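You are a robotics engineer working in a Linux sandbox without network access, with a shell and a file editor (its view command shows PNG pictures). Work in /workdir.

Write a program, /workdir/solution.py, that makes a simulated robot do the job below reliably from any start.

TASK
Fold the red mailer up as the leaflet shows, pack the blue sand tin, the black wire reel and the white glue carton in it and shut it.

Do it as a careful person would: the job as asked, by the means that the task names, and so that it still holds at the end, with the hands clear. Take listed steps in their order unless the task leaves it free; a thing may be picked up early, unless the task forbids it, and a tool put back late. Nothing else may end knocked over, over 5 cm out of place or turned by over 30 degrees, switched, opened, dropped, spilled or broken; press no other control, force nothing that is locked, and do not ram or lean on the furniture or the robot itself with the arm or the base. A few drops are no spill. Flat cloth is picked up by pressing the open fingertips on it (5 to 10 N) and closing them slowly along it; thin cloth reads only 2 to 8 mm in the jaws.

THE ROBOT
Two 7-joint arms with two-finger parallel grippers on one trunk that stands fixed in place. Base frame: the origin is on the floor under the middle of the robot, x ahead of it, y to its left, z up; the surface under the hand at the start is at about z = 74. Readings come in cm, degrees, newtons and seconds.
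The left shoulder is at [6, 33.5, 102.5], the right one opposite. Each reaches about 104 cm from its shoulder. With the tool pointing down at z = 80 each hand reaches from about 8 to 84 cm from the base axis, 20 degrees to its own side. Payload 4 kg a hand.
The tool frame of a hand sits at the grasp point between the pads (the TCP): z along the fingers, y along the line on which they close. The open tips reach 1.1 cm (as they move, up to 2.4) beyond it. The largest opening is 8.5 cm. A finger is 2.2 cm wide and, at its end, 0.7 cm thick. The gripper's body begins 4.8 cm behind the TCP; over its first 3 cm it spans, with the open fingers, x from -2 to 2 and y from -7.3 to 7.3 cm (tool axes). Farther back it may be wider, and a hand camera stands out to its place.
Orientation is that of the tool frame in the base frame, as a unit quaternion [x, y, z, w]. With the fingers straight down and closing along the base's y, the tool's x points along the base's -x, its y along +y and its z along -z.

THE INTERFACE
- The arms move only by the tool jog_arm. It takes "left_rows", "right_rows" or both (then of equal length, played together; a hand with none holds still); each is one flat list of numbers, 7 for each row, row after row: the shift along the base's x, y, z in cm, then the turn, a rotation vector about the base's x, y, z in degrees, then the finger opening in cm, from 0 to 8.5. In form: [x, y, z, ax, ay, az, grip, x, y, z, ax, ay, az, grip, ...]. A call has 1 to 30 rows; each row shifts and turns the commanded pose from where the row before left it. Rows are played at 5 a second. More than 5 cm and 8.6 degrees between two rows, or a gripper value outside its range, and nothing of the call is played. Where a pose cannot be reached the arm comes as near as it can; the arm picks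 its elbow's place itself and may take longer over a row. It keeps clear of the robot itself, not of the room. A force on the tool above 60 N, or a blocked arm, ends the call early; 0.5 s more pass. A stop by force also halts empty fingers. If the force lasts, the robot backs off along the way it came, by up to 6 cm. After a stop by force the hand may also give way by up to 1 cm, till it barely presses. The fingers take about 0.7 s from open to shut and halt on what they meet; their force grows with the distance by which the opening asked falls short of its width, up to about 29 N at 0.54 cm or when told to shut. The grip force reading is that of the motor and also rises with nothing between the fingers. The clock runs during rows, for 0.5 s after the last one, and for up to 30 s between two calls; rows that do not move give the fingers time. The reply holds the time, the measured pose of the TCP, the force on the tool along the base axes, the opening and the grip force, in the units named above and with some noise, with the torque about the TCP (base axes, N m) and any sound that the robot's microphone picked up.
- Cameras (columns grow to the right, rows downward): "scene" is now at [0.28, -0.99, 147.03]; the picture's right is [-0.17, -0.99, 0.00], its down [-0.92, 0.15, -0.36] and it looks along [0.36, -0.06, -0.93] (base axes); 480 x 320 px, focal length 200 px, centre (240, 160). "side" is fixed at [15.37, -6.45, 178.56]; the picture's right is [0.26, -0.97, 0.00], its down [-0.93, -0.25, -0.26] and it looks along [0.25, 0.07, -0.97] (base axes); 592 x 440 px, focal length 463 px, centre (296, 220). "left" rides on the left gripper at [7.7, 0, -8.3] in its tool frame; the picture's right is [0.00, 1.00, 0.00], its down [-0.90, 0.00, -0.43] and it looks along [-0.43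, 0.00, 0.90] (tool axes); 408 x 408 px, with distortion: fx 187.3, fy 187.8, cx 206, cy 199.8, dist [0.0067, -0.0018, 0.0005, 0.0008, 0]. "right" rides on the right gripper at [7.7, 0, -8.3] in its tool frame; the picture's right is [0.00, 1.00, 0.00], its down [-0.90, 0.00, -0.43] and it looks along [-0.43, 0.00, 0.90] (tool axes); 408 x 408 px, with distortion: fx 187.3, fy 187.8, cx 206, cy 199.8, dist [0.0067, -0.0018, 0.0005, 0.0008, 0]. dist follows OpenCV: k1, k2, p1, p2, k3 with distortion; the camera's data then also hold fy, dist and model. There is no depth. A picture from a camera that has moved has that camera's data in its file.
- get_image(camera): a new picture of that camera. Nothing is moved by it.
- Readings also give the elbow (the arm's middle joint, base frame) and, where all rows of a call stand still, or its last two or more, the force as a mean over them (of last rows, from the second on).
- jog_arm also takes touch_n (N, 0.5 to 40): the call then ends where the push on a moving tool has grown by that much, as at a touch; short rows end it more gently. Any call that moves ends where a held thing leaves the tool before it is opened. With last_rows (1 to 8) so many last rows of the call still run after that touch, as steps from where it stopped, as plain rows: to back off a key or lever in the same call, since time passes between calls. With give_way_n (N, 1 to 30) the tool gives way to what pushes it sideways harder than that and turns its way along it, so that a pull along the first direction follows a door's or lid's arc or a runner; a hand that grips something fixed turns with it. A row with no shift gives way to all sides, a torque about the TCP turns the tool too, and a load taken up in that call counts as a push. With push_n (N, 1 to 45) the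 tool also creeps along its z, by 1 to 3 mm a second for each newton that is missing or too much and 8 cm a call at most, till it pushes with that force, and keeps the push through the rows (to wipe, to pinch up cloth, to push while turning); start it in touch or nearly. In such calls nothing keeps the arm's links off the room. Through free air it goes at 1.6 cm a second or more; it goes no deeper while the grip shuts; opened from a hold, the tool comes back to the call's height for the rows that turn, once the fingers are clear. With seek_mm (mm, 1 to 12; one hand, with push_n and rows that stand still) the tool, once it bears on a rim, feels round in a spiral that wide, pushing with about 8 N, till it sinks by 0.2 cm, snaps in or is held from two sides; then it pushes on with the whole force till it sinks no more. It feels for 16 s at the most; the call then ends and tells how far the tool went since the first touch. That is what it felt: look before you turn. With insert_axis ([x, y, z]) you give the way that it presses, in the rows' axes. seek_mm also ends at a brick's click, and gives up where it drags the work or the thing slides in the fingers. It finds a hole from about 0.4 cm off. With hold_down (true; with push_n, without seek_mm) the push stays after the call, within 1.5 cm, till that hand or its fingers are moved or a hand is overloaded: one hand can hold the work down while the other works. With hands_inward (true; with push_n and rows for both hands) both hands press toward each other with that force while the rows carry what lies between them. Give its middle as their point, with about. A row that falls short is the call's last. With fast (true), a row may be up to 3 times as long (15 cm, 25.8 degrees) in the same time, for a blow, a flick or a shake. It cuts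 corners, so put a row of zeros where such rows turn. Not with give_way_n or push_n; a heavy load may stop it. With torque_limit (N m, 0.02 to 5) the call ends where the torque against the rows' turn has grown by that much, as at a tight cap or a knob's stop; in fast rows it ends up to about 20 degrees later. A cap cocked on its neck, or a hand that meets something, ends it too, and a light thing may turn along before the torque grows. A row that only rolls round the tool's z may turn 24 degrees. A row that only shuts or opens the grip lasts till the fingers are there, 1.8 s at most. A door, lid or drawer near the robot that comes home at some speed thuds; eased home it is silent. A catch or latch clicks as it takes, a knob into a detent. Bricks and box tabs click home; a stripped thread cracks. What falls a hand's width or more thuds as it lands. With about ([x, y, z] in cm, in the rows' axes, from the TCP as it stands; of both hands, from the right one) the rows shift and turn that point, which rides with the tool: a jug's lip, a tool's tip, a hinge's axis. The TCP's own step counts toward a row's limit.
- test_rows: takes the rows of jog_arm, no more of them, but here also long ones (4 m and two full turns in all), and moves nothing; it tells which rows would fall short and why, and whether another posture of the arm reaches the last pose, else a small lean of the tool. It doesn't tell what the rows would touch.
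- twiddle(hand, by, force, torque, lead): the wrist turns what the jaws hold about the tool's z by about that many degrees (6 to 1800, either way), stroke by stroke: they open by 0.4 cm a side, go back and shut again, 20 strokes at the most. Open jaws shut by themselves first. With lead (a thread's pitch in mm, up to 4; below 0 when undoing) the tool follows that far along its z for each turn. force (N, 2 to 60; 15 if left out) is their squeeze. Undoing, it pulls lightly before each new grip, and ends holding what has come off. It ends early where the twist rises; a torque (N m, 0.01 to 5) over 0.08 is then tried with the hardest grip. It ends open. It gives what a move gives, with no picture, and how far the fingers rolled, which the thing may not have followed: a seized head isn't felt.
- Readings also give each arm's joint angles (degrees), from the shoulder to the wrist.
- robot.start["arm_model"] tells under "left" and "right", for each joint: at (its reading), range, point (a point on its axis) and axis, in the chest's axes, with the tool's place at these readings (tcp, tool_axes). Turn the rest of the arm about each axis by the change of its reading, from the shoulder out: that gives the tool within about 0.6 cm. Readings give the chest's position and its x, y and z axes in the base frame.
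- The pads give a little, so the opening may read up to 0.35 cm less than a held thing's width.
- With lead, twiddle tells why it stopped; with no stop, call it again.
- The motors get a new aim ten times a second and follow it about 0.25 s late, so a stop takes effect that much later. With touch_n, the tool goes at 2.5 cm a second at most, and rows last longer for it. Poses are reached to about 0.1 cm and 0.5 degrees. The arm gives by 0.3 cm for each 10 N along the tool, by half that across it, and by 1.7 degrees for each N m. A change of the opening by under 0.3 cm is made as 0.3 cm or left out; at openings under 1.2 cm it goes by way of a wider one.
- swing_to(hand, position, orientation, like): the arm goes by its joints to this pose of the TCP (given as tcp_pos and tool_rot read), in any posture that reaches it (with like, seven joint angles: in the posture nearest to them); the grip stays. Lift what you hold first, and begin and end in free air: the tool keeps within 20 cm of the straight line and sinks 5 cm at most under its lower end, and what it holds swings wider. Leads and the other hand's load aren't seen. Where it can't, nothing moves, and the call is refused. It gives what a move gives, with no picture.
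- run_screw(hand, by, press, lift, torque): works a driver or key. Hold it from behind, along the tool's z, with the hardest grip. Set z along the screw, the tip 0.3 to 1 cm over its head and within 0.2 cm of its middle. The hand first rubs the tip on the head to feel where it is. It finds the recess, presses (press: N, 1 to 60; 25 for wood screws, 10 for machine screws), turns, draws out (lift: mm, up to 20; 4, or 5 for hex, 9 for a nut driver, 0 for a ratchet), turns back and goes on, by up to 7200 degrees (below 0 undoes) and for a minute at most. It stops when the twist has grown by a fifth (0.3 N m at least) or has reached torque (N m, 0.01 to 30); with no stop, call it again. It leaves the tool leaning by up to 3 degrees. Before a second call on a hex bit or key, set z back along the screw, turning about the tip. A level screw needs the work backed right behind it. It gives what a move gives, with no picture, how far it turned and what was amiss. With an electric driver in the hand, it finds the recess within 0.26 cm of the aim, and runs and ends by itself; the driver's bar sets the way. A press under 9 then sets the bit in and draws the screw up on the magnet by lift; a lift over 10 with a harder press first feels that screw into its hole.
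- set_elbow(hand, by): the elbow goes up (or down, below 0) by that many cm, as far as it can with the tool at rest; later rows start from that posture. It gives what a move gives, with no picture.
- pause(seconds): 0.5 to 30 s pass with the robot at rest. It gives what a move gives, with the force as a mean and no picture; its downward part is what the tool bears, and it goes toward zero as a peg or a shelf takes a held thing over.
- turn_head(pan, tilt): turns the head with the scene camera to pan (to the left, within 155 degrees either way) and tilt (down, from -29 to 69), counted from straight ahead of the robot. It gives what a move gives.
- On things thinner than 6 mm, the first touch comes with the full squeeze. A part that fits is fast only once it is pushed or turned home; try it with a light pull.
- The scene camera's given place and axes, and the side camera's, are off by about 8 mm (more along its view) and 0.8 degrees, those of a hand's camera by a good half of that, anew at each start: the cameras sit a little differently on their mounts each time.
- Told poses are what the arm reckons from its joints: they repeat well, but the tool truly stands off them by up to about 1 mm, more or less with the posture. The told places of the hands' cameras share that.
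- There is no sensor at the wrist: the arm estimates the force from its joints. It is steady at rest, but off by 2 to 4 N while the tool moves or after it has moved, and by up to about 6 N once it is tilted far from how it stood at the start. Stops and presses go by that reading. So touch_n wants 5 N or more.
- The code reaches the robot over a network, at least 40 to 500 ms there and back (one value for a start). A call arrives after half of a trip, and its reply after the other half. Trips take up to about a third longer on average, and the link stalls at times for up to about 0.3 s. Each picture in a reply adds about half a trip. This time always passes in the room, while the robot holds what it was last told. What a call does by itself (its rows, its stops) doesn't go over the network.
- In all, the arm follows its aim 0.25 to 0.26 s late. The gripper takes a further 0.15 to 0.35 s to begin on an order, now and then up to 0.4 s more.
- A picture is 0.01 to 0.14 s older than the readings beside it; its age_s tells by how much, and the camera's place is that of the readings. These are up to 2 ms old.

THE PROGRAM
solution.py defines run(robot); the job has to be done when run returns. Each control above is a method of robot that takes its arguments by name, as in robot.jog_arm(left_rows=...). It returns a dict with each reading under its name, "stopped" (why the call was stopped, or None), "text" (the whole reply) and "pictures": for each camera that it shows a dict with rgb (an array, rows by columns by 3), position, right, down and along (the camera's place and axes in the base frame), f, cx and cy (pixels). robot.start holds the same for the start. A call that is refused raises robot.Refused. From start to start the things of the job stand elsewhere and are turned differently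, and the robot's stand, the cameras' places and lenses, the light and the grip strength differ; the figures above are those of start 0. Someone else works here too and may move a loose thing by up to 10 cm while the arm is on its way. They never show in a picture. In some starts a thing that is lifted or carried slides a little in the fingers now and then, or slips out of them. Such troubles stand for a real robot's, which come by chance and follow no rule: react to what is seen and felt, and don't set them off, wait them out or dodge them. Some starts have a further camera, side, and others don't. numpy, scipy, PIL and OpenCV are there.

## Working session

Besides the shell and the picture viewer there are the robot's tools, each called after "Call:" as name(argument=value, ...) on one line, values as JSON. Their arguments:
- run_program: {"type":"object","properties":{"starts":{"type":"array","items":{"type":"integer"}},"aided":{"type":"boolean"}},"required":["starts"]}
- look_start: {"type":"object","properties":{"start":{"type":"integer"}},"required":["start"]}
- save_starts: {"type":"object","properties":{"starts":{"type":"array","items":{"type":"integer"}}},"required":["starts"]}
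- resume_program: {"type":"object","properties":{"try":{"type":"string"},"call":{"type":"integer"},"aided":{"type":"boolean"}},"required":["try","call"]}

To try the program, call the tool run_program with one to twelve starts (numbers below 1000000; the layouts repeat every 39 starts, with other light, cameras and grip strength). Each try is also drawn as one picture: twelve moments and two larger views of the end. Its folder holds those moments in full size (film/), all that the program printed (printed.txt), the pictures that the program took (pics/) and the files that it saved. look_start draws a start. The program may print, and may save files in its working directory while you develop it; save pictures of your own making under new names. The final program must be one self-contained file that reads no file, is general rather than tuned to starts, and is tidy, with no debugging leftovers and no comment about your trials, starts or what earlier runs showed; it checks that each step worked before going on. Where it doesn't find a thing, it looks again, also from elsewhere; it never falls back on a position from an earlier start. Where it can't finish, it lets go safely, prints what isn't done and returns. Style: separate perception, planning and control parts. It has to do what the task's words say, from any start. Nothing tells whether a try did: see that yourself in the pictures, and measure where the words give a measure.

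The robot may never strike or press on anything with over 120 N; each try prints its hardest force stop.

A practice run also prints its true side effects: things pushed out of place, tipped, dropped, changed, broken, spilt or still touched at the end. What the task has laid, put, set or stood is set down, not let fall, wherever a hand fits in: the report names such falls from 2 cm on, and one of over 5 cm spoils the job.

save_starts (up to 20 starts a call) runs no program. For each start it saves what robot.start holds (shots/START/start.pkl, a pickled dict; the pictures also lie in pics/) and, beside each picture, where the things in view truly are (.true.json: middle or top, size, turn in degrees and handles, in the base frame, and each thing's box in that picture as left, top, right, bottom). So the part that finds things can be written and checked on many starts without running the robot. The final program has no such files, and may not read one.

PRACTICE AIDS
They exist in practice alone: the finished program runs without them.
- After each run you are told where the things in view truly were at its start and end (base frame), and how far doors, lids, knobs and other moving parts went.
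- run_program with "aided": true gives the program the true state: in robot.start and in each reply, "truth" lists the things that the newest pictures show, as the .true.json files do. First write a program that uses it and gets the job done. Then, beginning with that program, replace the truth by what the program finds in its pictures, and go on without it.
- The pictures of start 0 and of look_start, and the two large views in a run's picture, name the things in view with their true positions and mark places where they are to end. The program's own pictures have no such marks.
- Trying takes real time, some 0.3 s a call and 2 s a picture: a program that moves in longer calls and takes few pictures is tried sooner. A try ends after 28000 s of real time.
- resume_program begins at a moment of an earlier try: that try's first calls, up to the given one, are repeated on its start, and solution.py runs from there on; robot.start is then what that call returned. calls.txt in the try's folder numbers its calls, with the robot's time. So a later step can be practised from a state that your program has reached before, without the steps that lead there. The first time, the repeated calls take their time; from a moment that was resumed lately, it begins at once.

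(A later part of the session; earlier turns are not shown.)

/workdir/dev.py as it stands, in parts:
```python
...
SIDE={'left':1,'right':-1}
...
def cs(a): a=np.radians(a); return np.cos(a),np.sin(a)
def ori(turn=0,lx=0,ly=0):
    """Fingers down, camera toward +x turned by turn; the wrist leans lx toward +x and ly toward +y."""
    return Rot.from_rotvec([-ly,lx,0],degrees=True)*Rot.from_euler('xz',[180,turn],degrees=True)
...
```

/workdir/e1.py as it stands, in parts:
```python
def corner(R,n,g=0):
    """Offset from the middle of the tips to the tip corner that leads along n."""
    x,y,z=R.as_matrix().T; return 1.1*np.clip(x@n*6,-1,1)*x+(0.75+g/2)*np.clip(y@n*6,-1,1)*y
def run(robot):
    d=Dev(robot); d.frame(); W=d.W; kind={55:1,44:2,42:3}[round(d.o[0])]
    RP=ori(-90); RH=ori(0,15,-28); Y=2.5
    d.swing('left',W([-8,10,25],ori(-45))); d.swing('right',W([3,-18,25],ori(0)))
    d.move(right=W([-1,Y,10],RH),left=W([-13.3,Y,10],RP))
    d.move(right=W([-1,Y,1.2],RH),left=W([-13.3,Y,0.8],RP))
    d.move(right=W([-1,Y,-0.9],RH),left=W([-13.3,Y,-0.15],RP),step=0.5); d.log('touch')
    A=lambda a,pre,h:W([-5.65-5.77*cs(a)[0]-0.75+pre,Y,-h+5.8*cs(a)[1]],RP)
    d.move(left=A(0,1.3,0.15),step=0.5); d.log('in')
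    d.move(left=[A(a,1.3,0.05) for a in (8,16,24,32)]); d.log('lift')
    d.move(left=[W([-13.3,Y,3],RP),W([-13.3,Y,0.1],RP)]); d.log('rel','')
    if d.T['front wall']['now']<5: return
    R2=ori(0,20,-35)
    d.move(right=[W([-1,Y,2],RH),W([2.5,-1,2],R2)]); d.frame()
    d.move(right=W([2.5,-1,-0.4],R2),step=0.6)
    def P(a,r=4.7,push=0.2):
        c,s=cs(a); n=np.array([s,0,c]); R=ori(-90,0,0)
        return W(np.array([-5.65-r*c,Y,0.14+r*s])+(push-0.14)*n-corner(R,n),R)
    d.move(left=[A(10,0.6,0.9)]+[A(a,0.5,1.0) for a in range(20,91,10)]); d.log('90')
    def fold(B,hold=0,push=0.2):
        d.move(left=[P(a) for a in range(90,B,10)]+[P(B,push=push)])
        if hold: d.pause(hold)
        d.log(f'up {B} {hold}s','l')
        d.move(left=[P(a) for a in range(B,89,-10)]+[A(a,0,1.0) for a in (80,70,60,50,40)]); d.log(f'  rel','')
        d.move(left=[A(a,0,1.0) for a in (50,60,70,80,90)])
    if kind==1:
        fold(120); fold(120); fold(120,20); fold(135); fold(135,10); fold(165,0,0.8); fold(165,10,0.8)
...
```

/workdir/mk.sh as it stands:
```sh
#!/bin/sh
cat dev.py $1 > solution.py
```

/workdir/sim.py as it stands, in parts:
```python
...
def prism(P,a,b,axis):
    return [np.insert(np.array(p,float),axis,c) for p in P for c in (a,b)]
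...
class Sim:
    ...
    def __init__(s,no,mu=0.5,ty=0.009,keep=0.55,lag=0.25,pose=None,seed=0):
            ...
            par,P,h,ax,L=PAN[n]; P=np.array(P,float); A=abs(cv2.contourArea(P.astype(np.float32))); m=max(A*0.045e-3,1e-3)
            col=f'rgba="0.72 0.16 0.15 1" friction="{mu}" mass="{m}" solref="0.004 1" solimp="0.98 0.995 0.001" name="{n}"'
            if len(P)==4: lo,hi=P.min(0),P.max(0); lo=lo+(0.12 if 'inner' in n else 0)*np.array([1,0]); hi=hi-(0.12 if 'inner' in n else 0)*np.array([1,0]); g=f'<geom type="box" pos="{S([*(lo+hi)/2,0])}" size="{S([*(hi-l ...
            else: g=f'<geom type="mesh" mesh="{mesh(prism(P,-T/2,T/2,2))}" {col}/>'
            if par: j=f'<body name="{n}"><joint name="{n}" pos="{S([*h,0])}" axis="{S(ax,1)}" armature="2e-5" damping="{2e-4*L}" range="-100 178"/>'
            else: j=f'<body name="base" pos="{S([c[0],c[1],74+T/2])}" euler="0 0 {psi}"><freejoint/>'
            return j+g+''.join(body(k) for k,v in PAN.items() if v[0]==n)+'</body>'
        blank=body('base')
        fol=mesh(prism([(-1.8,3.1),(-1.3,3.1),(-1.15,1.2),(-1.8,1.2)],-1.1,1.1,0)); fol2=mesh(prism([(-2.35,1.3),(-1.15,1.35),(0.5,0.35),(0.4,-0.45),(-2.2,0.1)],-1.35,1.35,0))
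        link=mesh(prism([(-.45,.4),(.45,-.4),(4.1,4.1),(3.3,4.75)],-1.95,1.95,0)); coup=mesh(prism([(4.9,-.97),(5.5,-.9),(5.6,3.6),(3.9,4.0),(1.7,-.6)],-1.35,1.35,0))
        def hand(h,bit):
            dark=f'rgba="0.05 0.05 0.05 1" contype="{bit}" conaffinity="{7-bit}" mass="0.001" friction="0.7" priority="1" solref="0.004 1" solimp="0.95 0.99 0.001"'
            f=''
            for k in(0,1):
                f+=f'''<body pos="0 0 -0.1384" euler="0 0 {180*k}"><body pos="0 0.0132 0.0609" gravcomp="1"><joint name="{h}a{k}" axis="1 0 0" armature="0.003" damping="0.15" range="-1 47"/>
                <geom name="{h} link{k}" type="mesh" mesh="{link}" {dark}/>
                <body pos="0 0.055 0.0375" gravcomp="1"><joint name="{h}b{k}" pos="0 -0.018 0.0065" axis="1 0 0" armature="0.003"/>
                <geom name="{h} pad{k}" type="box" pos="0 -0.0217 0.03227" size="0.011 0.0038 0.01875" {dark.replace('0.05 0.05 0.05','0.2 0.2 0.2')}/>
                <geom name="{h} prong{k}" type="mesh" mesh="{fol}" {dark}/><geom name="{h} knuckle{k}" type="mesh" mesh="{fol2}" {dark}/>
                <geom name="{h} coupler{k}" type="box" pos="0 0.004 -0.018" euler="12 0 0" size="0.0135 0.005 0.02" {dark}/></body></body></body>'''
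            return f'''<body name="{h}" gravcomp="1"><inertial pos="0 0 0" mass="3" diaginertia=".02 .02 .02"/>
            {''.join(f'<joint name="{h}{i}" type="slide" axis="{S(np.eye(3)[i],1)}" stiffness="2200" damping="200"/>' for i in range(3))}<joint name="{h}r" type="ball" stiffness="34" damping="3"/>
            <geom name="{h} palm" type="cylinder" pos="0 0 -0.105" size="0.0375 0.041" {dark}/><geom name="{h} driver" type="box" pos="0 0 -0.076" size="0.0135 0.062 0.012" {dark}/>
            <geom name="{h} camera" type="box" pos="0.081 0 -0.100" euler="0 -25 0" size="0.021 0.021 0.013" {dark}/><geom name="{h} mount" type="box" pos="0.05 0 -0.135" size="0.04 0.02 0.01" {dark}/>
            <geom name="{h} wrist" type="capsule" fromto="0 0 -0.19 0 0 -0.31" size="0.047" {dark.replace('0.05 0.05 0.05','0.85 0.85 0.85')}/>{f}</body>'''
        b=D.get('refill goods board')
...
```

View /workdir/v/a.png

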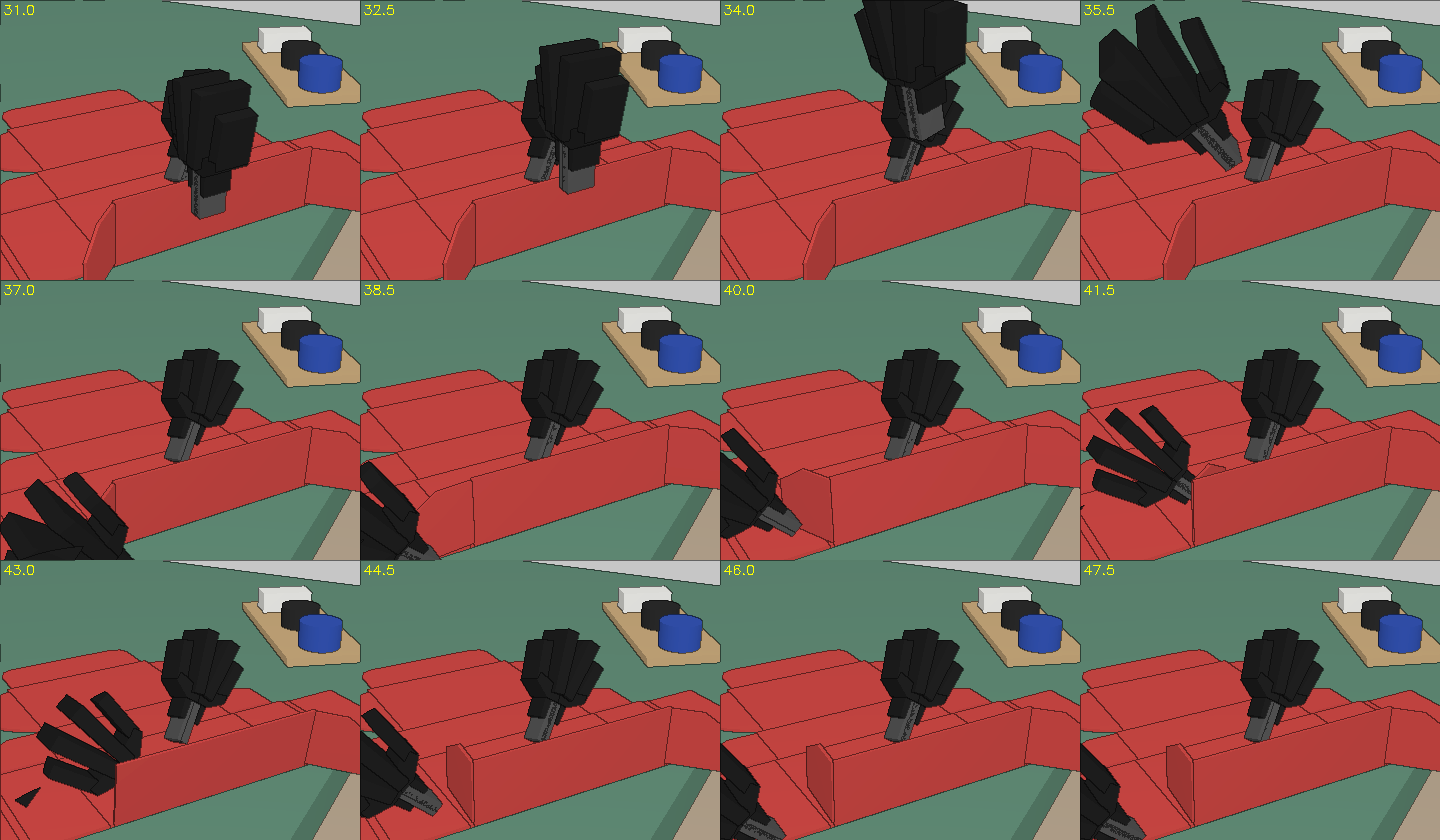

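Call:
run_program(starts=[38,14,4], aided=true)

```text
start 38: the program ran to its end; ended at 23 s after 8 calls; force stops 0; side effects: kit box is still touched; picture: runs/016_start38/film.png
truly, at the start (base frame, cm): red mailer middle [54.8, 10.7, 74.1], turned -84.0 degrees; blue sand tin middle [48.9, -29.7, 76.5], turned -40.0 degrees; red mailer inside top [55.2, 10.7, 74.3], turned -84.0 degrees; black wire reel middle [53.8, -23.9, 76.3], turned -40.0 degrees; white glue carton middle [58.4, -18.5, 76.3], turned -40.0 degrees; refill goods board middle [53.5, -24.2, 74.5], turned -40.0 degrees; red mailer left outer wall middle [53.5, 22.8, 74.1], turned to -0.0 degrees (shut 90.0, open 0.0); red mailer left front ear middle [45.3, 21.2, 74.1], turned to -0.0 degrees (shut 90.0, open 0.0); red mailer left wall top middle [53.2, 26.0, 74.1], turned to 0.0 degrees (shut 90.0, open 0.0); red mailer left inner wall middle [52.9, 29.2, 74.1], turned to 0.0 degrees (shut 90.0, open 0.0); red mailer front wall middle [46.4, 9.7, 74.1], turned to 0.0 degrees (shut 90.0, open 0.0); red mailer left back ear middle [62.0, 23.0, 74.1], turned to 0.0 degrees (shut 90.0, open 0.0); red mailer back wall middle [63.4, 11.6, 74.1], turned to -0.0 degrees (shut 90.0, open 0.0); red mailer left lid wing middle [70.7, 22.7, 74.1], turned to 0.0 degrees (shut 90.0, open 0.0); red mailer right front ear middle [47.7, -1.7, 74.1], turned to -0.0 degrees (shut 90.0, open 0.0); red mailer right outer wall middle [56.1, -1.5, 74.1], turned to -0.0 degrees (shut 90.0, open 0.0)
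truly, at the end (base frame, cm): red mailer middle [55.4, 10.9, 74.1], turned -84.0 degrees; blue sand tin middle [48.9, -29.7, 76.5], turned -40.0 degrees; red mailer inside top [55.8, 10.9, 74.3], turned -84.0 degrees; black wire reel middle [53.8, -23.9, 76.3], turned -40.0 degrees; white glue carton middle [58.4, -18.5, 76.3], turned -40.0 degrees; red mailer front wall middle [46.9, 10.0, 74.1], turned to 0.0 degrees (shut 90.0, open 0.0); red mailer back wall middle [63.9, 11.8, 74.2], turned to 0.1 degrees (shut 90.0, open 0.0); red mailer left front ear middle [45.8, 21.4, 74.2], turned to 0.0 degrees (shut 90.0, open 0.0); red mailer left outer wall middle [54.1, 23.1, 74.2], turned to 0.3 degrees (shut 90.0, open 0.0); red mailer left back ear middle [62.6, 23.2, 74.2], turned to 0.2 degrees (shut 90.0, open 0.0); red mailer right outer wall middle [56.7, -1.3, 74.2], turned to 0.1 degrees (shut 90.0, open 0.0); red mailer left wall top middle [53.8, 26.3, 74.2], turned to -0.0 degrees (shut 90.0, open 0.0); red mailer right front ear middle [48.2, -1.4, 74.2], turned to 0.0 degrees (shut 90.0, open 0.0); red mailer right back ear middle [64.9, 0.3, 74.2], turned to 0.0 degrees (shut 90.0, open 0.0); red mailer right wall top middle [57.0, -4.5, 74.2], turned to -0.0 degrees (shut 90.0, open 0.0); red mailer left inner wall middle [53.5, 29.5, 74.2], turned to -0.0 degrees (shut 90.0, open 0.0)
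truly, parts that move: red mailer left outer wall turns from 90 (shut) to 0 (open) degrees: -0 at the start, -0 to 0.3 on the way, 0.3 at the end; red mailer left front ear turns from 90 (shut) to 0 (open) degrees: -0 at the start, -0 to -0 on the way, 0 at the end; red mailer left wall top turns from 90 (shut) to 0 (open) degrees: 0 at the start, 0 to 0 on the way, -0 at the end; red mailer left inner wall turns from 90 (shut) to 0 (open) degrees: 0 at the start, 0 to 0 on the way, -0 at the end; red mailer front wall turns from 90 (shut) to 0 (open) degrees: 0 at the start, 0 to 0 on the way, 0 at the end; red mailer left back ear turns from 90 (shut) to 0 (open) degrees: 0 at the start, 0 to 0.2 on the way, 0.2 at the end; red mailer back wall turns from 90 (shut) to 0 (open) degrees: -0 at the start, -0 to 0.1 on the way, 0.1 at the end; red mailer left lid wing turns from 90 (shut) to 0 (open) degrees: 0 at the start, 0 to 0 on the way, 0 at the end
swing left (-11,22,-41,91,15,72,6) 0.0 (21,36,142) -> (-9,21,-39,91,14,72,7) 8 
swing right (19,43,-18,50,12,88,-26) 0.0 (33,-24,133) -> (20,43,-15,50,10,88,-26) 14 
touch t=19 L(-13.3,2.5,0.0)F(-2,0,6) R(-0.9,2.5,0.5)F(-6,-6,22)  
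in t=21 L(-11.6,2.5,0.0)F(-11,-1,9) R(-0.6,2.6,0.5)F(-1,-2,19) box(0.3,0.1,0.0,0.0) 
lift t=22 L(-10.0,2.6,3.0)F(0,-1,0) R(-0.4,2.6,0.5)F(0,-2,20) box(0.6,0.1,0.0,0.0) 
rel t=23  box(0.6,0.1,0.0,0.0)

start 14: the program ran to its end; ended at 29 s after 8 calls; force stops 0; side effects: kit box is still touched; picture: runs/016_start14/film.png
truly, at the start (base frame, cm): red mailer middle [44.3, 15.8, 74.1], turned -86.0 degrees; blue sand tin middle [42.4, -14.3, 76.5], turned 173.0 degrees; red mailer inside top [44.7, 15.9, 74.3], turned -86.0 degrees; black wire reel middle [41.5, -21.8, 76.3], turned 173.0 degrees; white glue carton middle [40.7, -28.9, 76.3], turned 173.0 degrees; refill goods board middle [41.6, -21.4, 74.5], turned 173.0 degrees; red mailer front wall middle [35.8, 15.3, 74.1], turned to 0.0 degrees (shut 90.0, open 0.0); red mailer right outer wall middle [45.1, 3.6, 74.1], turned to -0.0 degrees (shut 90.0, open 0.0); red mailer back wall middle [52.9, 16.4, 74.1], turned to -0.0 degrees (shut 90.0, open 0.0); red mailer right front ear middle [36.7, 3.8, 74.1], turned to -0.0 degrees (shut 90.0, open 0.0); red mailer right back ear middle [53.5, 4.9, 74.1], turned to 0.0 degrees (shut 90.0, open 0.0); red mailer right wall top middle [45.3, 0.4, 74.1], turned to 0.0 degrees (shut 90.0, open 0.0); red mailer left outer wall middle [43.5, 28.1, 74.1], turned to -0.0 degrees (shut 90.0, open 0.0); red mailer right inner wall middle [45.5, -2.8, 74.1], turned to 0.0 degrees (shut 90.0, open 0.0); red mailer left front ear middle [35.2, 26.8, 74.1], turned to -0.0 degrees (shut 90.0, open 0.0); red mailer left back ear middle [52.0, 27.8, 74.1], turned to 0.0 degrees (shut 90.0, open 0.0)
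truly, at the end (base frame, cm): red mailer middle [44.9, 16.1, 74.1], turned -86.0 degrees; blue sand tin middle [42.4, -14.3, 76.5], turned 173.0 degrees; red mailer inside top [45.3, 16.1, 74.3], turned -86.0 degrees; black wire reel middle [41.5, -21.8, 76.3], turned 173.0 degrees; white glue carton middle [40.7, -28.9, 76.3], turned 173.0 degrees; red mailer front wall middle [36.4, 15.6, 74.1], turned to 0.0 degrees (shut 90.0, open 0.0); red mailer back wall middle [53.4, 16.6, 74.2], turned to 0.1 degrees (shut 90.0, open 0.0); red mailer left front ear middle [35.7, 27.0, 74.2], turned to 0.0 degrees (shut 90.0, open 0.0); red mailer left outer wall middle [44.1, 28.3, 74.2], turned to 0.3 degrees (shut 90.0, open 0.0); red mailer left back ear middle [52.5, 28.1, 74.2], turned to 0.0 degrees (shut 90.0, open 0.0); red mailer right outer wall middle [45.6, 3.9, 74.2], turned to 0.1 degrees (shut 90.0, open 0.0); red mailer left wall top middle [43.9, 31.6, 74.2], turned to -0.0 degrees (shut 90.0, open 0.0); red mailer right front ear middle [37.2, 4.1, 74.2], turned to 0.0 degrees (shut 90.0, open 0.0); red mailer right back ear middle [54.0, 5.2, 74.2], turned to 0.0 degrees (shut 90.0, open 0.0); red mailer right wall top middle [45.8, 0.6, 74.2], turned to 0.0 degrees (shut 90.0, open 0.0); red mailer left inner wall middle [43.7, 34.7, 74.2], turned to -0.0 degrees (shut 90.0, open 0.0)
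truly, parts that move: red mailer front wall turns from 90 (shut) to 0 (open) degrees: 0 at the start, 0 to 0.1 on the way, 0 at the end; red mailer right outer wall turns from 90 (shut) to 0 (open) degrees: -0 at the start, -0 to 0.1 on the way, 0.1 at the end; red mailer back wall turns from 90 (shut) to 0 (open) degrees: -0 at the start, -0 to 0.1 on the way, 0.1 at the end; red mailer right front ear turns from 90 (shut) to 0 (open) degrees: -0 at the start, -0 to -0 on the way, 0 at the end; red mailer right back ear turns from 90 (shut) to 0 (open) degrees: 0 at the start, 0 to 0 on the way, 0 at the end; red mailer right wall top turns from 90 (shut) to 0 (open) degrees: 0 at the start, 0 to 0 on the way, 0 at the end; red mailer left outer wall turns from 90 (shut) to 0 (open) degrees: -0 at the start, -0 to 0.3 on the way, 0.3 at the end; red mailer right inner wall turns from 90 (shut) to 0 (open) degrees: 0 at the start, 0 to 0 on the way, 0 at the end
swing left (-8,3,-24,110,1,67,25) 0.0 (8,34,144) -> (-2,3,-18,110,1,67,26) 7 
swing right (25,33,-20,69,11,80,-40) 0.0 (27,-24,138) -> (25,33,-20,69,11,80,-40) 18 
touch t=24 L(-13.4,2.5,0.0)F(1,2,5) R(-1.0,2.6,0.6)F(-6,-9,22)  
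in t=25 L(-11.6,2.5,0.0)F(-9,-1,9) R(-0.7,2.7,0.6)F(-3,-7,18) box(0.3,0.2,0.0,0.0) 
lift t=27 L(-10.1,2.5,3.0)F(1,1,0) R(-0.5,2.7,0.6)F(1,-5,18) box(0.6,0.3,0.0,0.0) 
rel t=29  box(0.6,0.3,0.0,0.0)

start 4: the program ran to its end; ended at 80 s after 23 calls; force stops 0; side effects: kit box is still touched; picture: runs/016_start4/film.png
truly, at the start (base frame, cm): red mailer middle [41.6, 12.5, 74.1], turned -123.0 degrees; blue sand tin middle [38.9, -18.9, 76.5], turned -144.0 degrees; red mailer inside top [41.9, 12.3, 74.3], turned -123.0 degrees; black wire reel middle [43.4, -25.1, 76.3], turned -144.0 degrees; white glue carton middle [47.6, -30.8, 76.3], turned -144.0 degrees; red mailer left back ear middle [54.9, 17.6, 74.1], turned to 0.0 degrees (shut 90.0, open 0.0); red mailer back wall middle [48.8, 7.9, 74.1], turned to -0.0 degrees (shut 90.0, open 0.0); red mailer left outer wall middle [48.2, 22.8, 74.1], turned to -0.0 degrees (shut 90.0, open 0.0); red mailer left lid wing middle [61.5, 12.0, 74.1], turned to 0.0 degrees (shut 90.0, open 0.0); red mailer left wall top middle [49.9, 25.5, 74.1], turned to 0.0 degrees (shut 90.0, open 0.0); red mailer lid middle [55.9, 3.4, 74.1], turned to -0.0 degrees (shut 90.0, open 0.0); red mailer left inner wall middle [51.6, 28.2, 74.1], turned to 0.0 degrees (shut 90.0, open 0.0); red mailer left front ear middle [40.7, 26.7, 74.1], turned to -0.0 degrees (shut 90.0, open 0.0); refill goods board middle [43.2, -24.7, 74.5], turned -144.0 degrees; red mailer front wall middle [34.4, 17.1, 74.1], turned to 0.0 degrees (shut 90.0, open 0.0); red mailer tuck flap middle [62.6, -0.9, 74.1], turned to -0.0 degrees (shut 90.0, open 0.0)
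truly, at the end (base frame, cm): red mailer middle [42.8, 12.3, 74.1], turned -122.0 degrees; blue sand tin middle [38.9, -18.9, 76.5], turned -144.0 degrees; red mailer inside top [43.1, 12.1, 74.3], turned -122.0 degrees; black wire reel middle [43.4, -25.1, 76.3], turned -144.0 degrees; white glue carton middle [47.6, -30.8, 76.3], turned -144.0 degrees; red mailer left front ear middle [41.8, 26.5, 74.5], turned to -0.5 degrees (shut 90.0, open 0.0); red mailer back wall middle [50.0, 7.7, 74.2], turned to 0.1 degrees (shut 90.0, open 0.0); red mailer left wall top middle [51.1, 25.3, 74.2], turned to -0.0 degrees (shut 90.0, open 0.0); red mailer left outer wall middle [49.3, 22.6, 74.2], turned to 0.3 degrees (shut 90.0, open 0.0); red mailer left inner wall middle [52.8, 28.0, 74.2], turned to -0.0 degrees (shut 90.0, open 0.0); red mailer right outer wall middle [36.2, 1.9, 74.2], turned to 0.3 degrees (shut 90.0, open 0.0); red mailer right back ear middle [43.7, -1.9, 74.2], turned to 0.1 degrees (shut 90.0, open 0.0); red mailer front wall middle [35.6, 16.8, 74.5], turned to 7.4 degrees (shut 90.0, open 0.0); red mailer right wall top middle [34.5, -0.8, 74.2], turned to -0.0 degrees (shut 90.0, open 0.0); red mailer lid middle [57.1, 3.2, 74.2], turned to -0.2 degrees (shut 90.0, open 0.0); red mailer right front ear middle [29.5, 7.1, 74.5], turned to 0.0 degrees (shut 90.0, open 0.0)
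truly, parts that move: red mailer left back ear turns from 90 (shut) to 0 (open) degrees: 0 at the start, 0 to 0.4 on the way, 0.4 at the end; red mailer back wall turns from 90 (shut) to 0 (open) degrees: -0 at the start, -0 to 0.2 on the way, 0.1 at the end; red mailer left outer wall turns from 90 (shut) to 0 (open) degrees: -0 at the start, -0 to 0.4 on the way, 0.3 at the end; red mailer left lid wing turns from 90 (shut) to 0 (open) degrees: 0 at the start, 0 to 0 on the way, 0 at the end; red mailer left wall top turns from 90 (shut) to 0 (open) degrees: 0 at the start, 0 to 0 on the way, -0 at the end; red mailer lid turns from 90 (shut) to 0 (open) degrees: -0 at the start, -0.2 to -0 on the way, -0.2 at the end; red mailer left inner wall turns from 90 (shut) to 0 (open) degrees: 0 at the start, 0 to 0 on the way, -0 at the end; red mailer left front ear turns from 90 (shut) to 0 (open) degrees: -0 at the start, -0.5 to -0 on the way, -0.5 at the end
swing left (-36,17,-61,102,16,70,48) 0.0 (15,41,143) -> (-34,16,-59,102,15,70,49) 6 
swing right (22,18,-32,94,10,71,-88) 0.0 (18,-29,143) -> (24,17,-28,94,8,70,-87) 19 
touch t=25 L(-13.4,2.5,0.0)F(-2,2,5) R(-1.0,2.5,0.4)F(-1,-8,25)  
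in t=26 L(-11.8,2.5,0.0)F(-15,0,8) R(-0.8,2.7,0.4)F(0,-6,22) box(0.3,0.2,1.0,0.0) 
lift t=28 L(-10.7,2.5,2.9)F(-12,0,1) R(-0.7,2.8,0.4)F(1,-5,21) box(0.6,0.2,1.0,0.0) fw=30
rel t=29  box(0.6,0.2,1.0,0.0) fw=9
90 t=35 L(-5.9,2.5,4.9)F(-2,2,-1) R(2.7,-0.9,0.5)F(0,-6,20) box(0.7,0.2,0.0,0.0) fw=9
up 165 0s t=38 L(-1.6,2.4,0.5)F(-1,0,0) box(0.7,0.2,0.0,0.0) fw=9
  rel t=41  box(0.7,0.2,0.0,0.0) fw=9
up 165 4s t=50 L(-1.7,2.5,0.5)F(0,1,0) box(0.7,0.2,0.0,0.0) fw=9
  rel t=53  box(0.8,0.3,0.0,0.0) fw=9
ear 180 t=66 L(-4.9,4.3,1.2)F(1,1,1) box(0.7,0.3,0.0,0.0) fw=7
  rel t=70  box(0.7,0.3,0.0,0.0) fw=7
10s t=80  box(0.7,0.3,0.0,0.0) fw=7
```

```bash
cd /workdir && ls runs/014_start30/pics runs/016_start4/pics; cat runs/014_start30/printed.txt; python3 - <<'E'
from PIL import Image
import glob
fs=sorted(glob.glob('/workdir/runs/014_start30/pics/0*_left.png'))[1:]
ims=[Image.open(f).convert('RGB') for f in fs]
import numpy as np
W=Image.new('RGB',(1500,1000))
for k,i in enumerate(ims[:3]):
    a=(255*(np.array(i)/255)**0.5).astype('uint8'); W.paste(Image.fromarray(a).resize((500,500),Image.LANCZOS),(k*500,0))
i=Image.open('/workdir/runs/003_start0/pics/016_left.png').convert('RGB'); a=(255*(np.array(i)/255)**0.5).astype('uint8')
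W.paste(Image.fromarray(a).crop((165,210,245,290)).resize((500,500),Image.BICUBIC),(0,500))
i=Image.open('/workdir/runs/003_start0/pics/014_left.png').convert('RGB'); a=(255*(np.array(i)/255)**0.5).astype('uint8')
W.paste(Image.fromarray(a).crop((60,220,160,320)).resize((500,500),Image.BICUBIC),(500,500))
W.save('/workdir/v/a.png')
E
```

```text
runs/014_start30/pics:
000_left.json
000_left.png
000_right.json
000_right.png
000_scene.json
000_scene.png
000_side.json
000_side.png
004_left.json
004_left.png
006_left.json
006_left.png
008_left.json
008_left.png

runs/016_start4/pics:
000_left.json
000_left.png
000_right.json
000_right.png
000_scene.json
000_scene.png
000_side.json
000_side.png
[49.3, -7.7, 88.03] [-0.045, 0.999, 0.0, 0.0] [-31.2, 49.1, -32.7, 115.6, -60.6, 42.0, 146.5] [64.6, 47.3, 61.8, 90.9, -43.9, 69.1, -168.8]
STOP ['right hand out of reach, approached as far as the arm can: row 5 (row 5: joint 6, 7 at its end (1 is at the shoulder); short by 0.1 cm and 7.0 degrees)']
[49.26, -7.73, 88.0] [0.195, 0.981, 0.0, 0.001] [-31.2, 49.1, -32.7, 115.6, -60.6, 42.0, 146.5] [66.6, 85.8, 117.6, 91.1, -84.6, 117.3, -175.6]
STOP ['right hand out of reach, approached as far as the arm can: row 1 (row 1: joint 6, 7 at its end (1 is at the shoulder); short by 0.1 cm and 7.0 degrees)']
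[49.26, -7.87, 88.0] [0.195, 0.981, 0.0, 0.0] [-31.2, 49.1, -32.7, 115.6, -60.6, 42.0, 146.5] [66.5, 85.6, 117.5, 91.3, -84.5, 117.2, -175.3]
```

View /workdir/v/a.png

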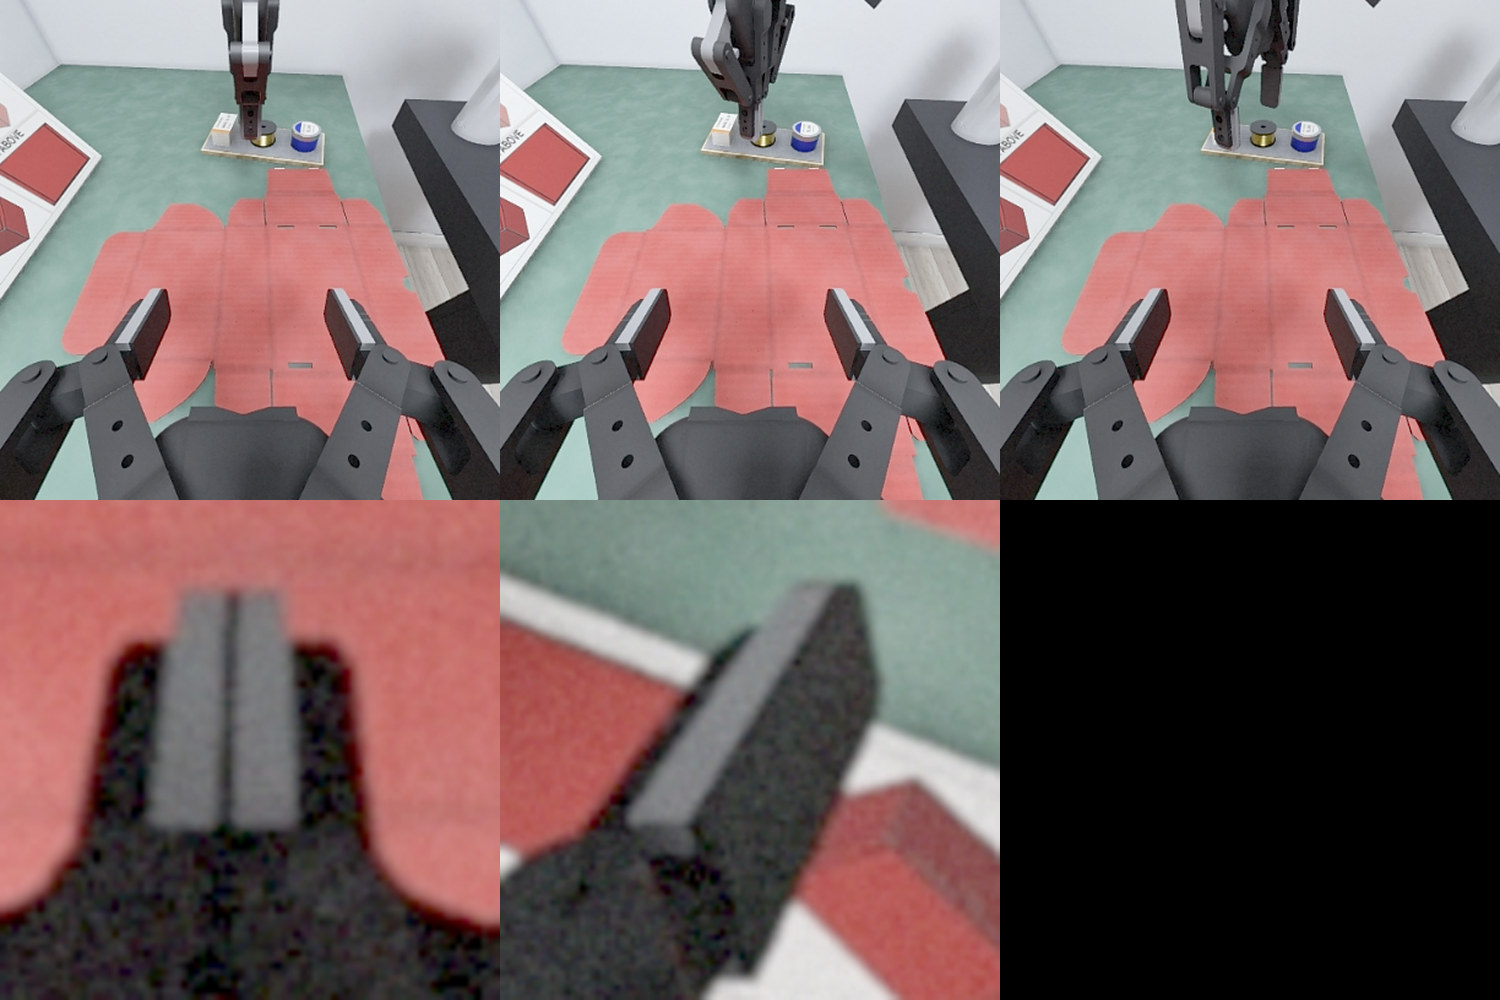

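```bash
cd /workdir
python3 - <<'E'
s=open('sim.py').read()
s=s.replace("prism([(-1.8,3.1),(-1.3,3.1),(-1.15,1.2),(-1.8,1.2)],-1.1,1.1,0)","prism([(-1.95,3.7),(-1.45,3.7),(-1.25,1.2),(-1.95,1.2)],-0.8,0.8,0)")
s=s.replace('pos="0 -0.0217 0.03227" size="0.011 0.0038 0.01875"','pos="0 -0.0225 0.03227" size="0.011 0.003 0.01875"')
s=s.replace('<geom name="{h} palm"','<body gravcomp="1"><geom name="{h} palm"').replace("0.85 0.85 0.85')}/>{f}</body>","0.85 0.85 0.85')}/></body>{f}</body>")
s=s.replace('stiffness="2200" damping="200"','stiffness="1900" damping="180"')
open('sim.py','w').write(s)
s=open('e1.py').read()
s=s.replace("(0.75+g/2)","(0.6+g/2)")
s=s.replace("RP=ori(-90); RH=ori(0,15,-28)","RP=ori(0); RH=ori(0,15,-28)").replace("ori(-45)","ori(0)")
s=s.replace("-13.3","-13.6").replace("W([-1,Y,-0.9],RH),left=W([-13.6,Y,-0.15],RP)","W([-1,Y,-1.3],RH),left=W([-13.6,Y,-0.1],RP)")
s=s.replace("A=lambda a,pre,h:W([-5.65-5.77*cs(a)[0]-0.75+pre,Y,-h+5.8*cs(a)[1]],RP)","A=lambda a,pre,h:W([-5.65-(5.77-pre)*cs(a)[0]-1.1,Y,-h+(5.8-pre*(h<0.5))*cs(a)[1]],RP)")
s=s.replace("A(0,1.3,0.15)","A(0,1.5,0.1)").replace("[A(a,1.3,0.05) for a in (8,16,24,32)]","[A(a,p,0.05) for a,p in ((10,1.6),(20,1.5),(30,1.3),(40,1.1),(48,1.0))]")
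s=s.replace("W([-13.6,Y,3],RP),W([-13.6,Y,0.1],RP)","W([-13,Y,4],RP),W([-13.4,Y,0.15],RP)")
s=s.replace("R2=ori(0,20,-35)","R2=ori(0,5,-40)").replace("[2.5,-1,","[2.5,-3.5,")
s=s.replace("R=ori(-90,0,0)","R=RP").replace("[A(10,0.6,0.9)]+[A(a,0.5,1.0) for a in range(20,91,10)]","[A(12,0.7,1.05)]+[A(a,0.8,1.3) for a in range(22,93,10)]")
open('e1.py','w').write(s)
E
./mk.sh e1.py; for s in 14; do python3 sim.py $s 6,1.5,150,25,30 | cut -c1-150 | head -12; done
```

```text
swing left (2,3,-13,110,1,67,-19) 0.0 (8,33,145) -> (2,3,-13,110,1,67,-19) 0 
swing right (25,33,-20,69,11,80,-40) 0.0 (27,-24,138) -> (25,33,-20,69,11,80,-40) 1 
touch t=6 L(-13.6,2.5,0.0)F(0,0,2) R(-1.0,2.5,0.7)F(0,-1,37)  
in t=7 L(-12.5,2.5,0.0)F(-27,0,2) R(-1.0,2.5,0.7)F(0,0,37)  
lift t=9 L(-10.7,2.5,4.1)F(-14,0,10) R(-0.9,2.5,0.7)F(1,0,37)  fw=46
rel t=10   fw=19
90 t=16 L(-6.8,2.5,4.4)F(-4,0,-2) R(2.5,-3.5,0.6)F(0,0,19)  fw=91
up 165 0s t=18 L(-2.2,2.5,1.2)F(-4,0,11)  fw=168 lfe=-90 rfe=-90
  rel t=21   fw=86 lfe=-43 rfe=-43
up 165 4s t=27 L(-2.1,2.5,1.2)F(-2,0,12)  fw=168 lfe=-90 rfe=-90
  rel t=31   fw=86 lfe=-43 rfe=-43
ear 90 t=40 L(-1.4,9.6,1.2)F(-1,1,0)  fw=91 lfe=88 rfe=-43
```

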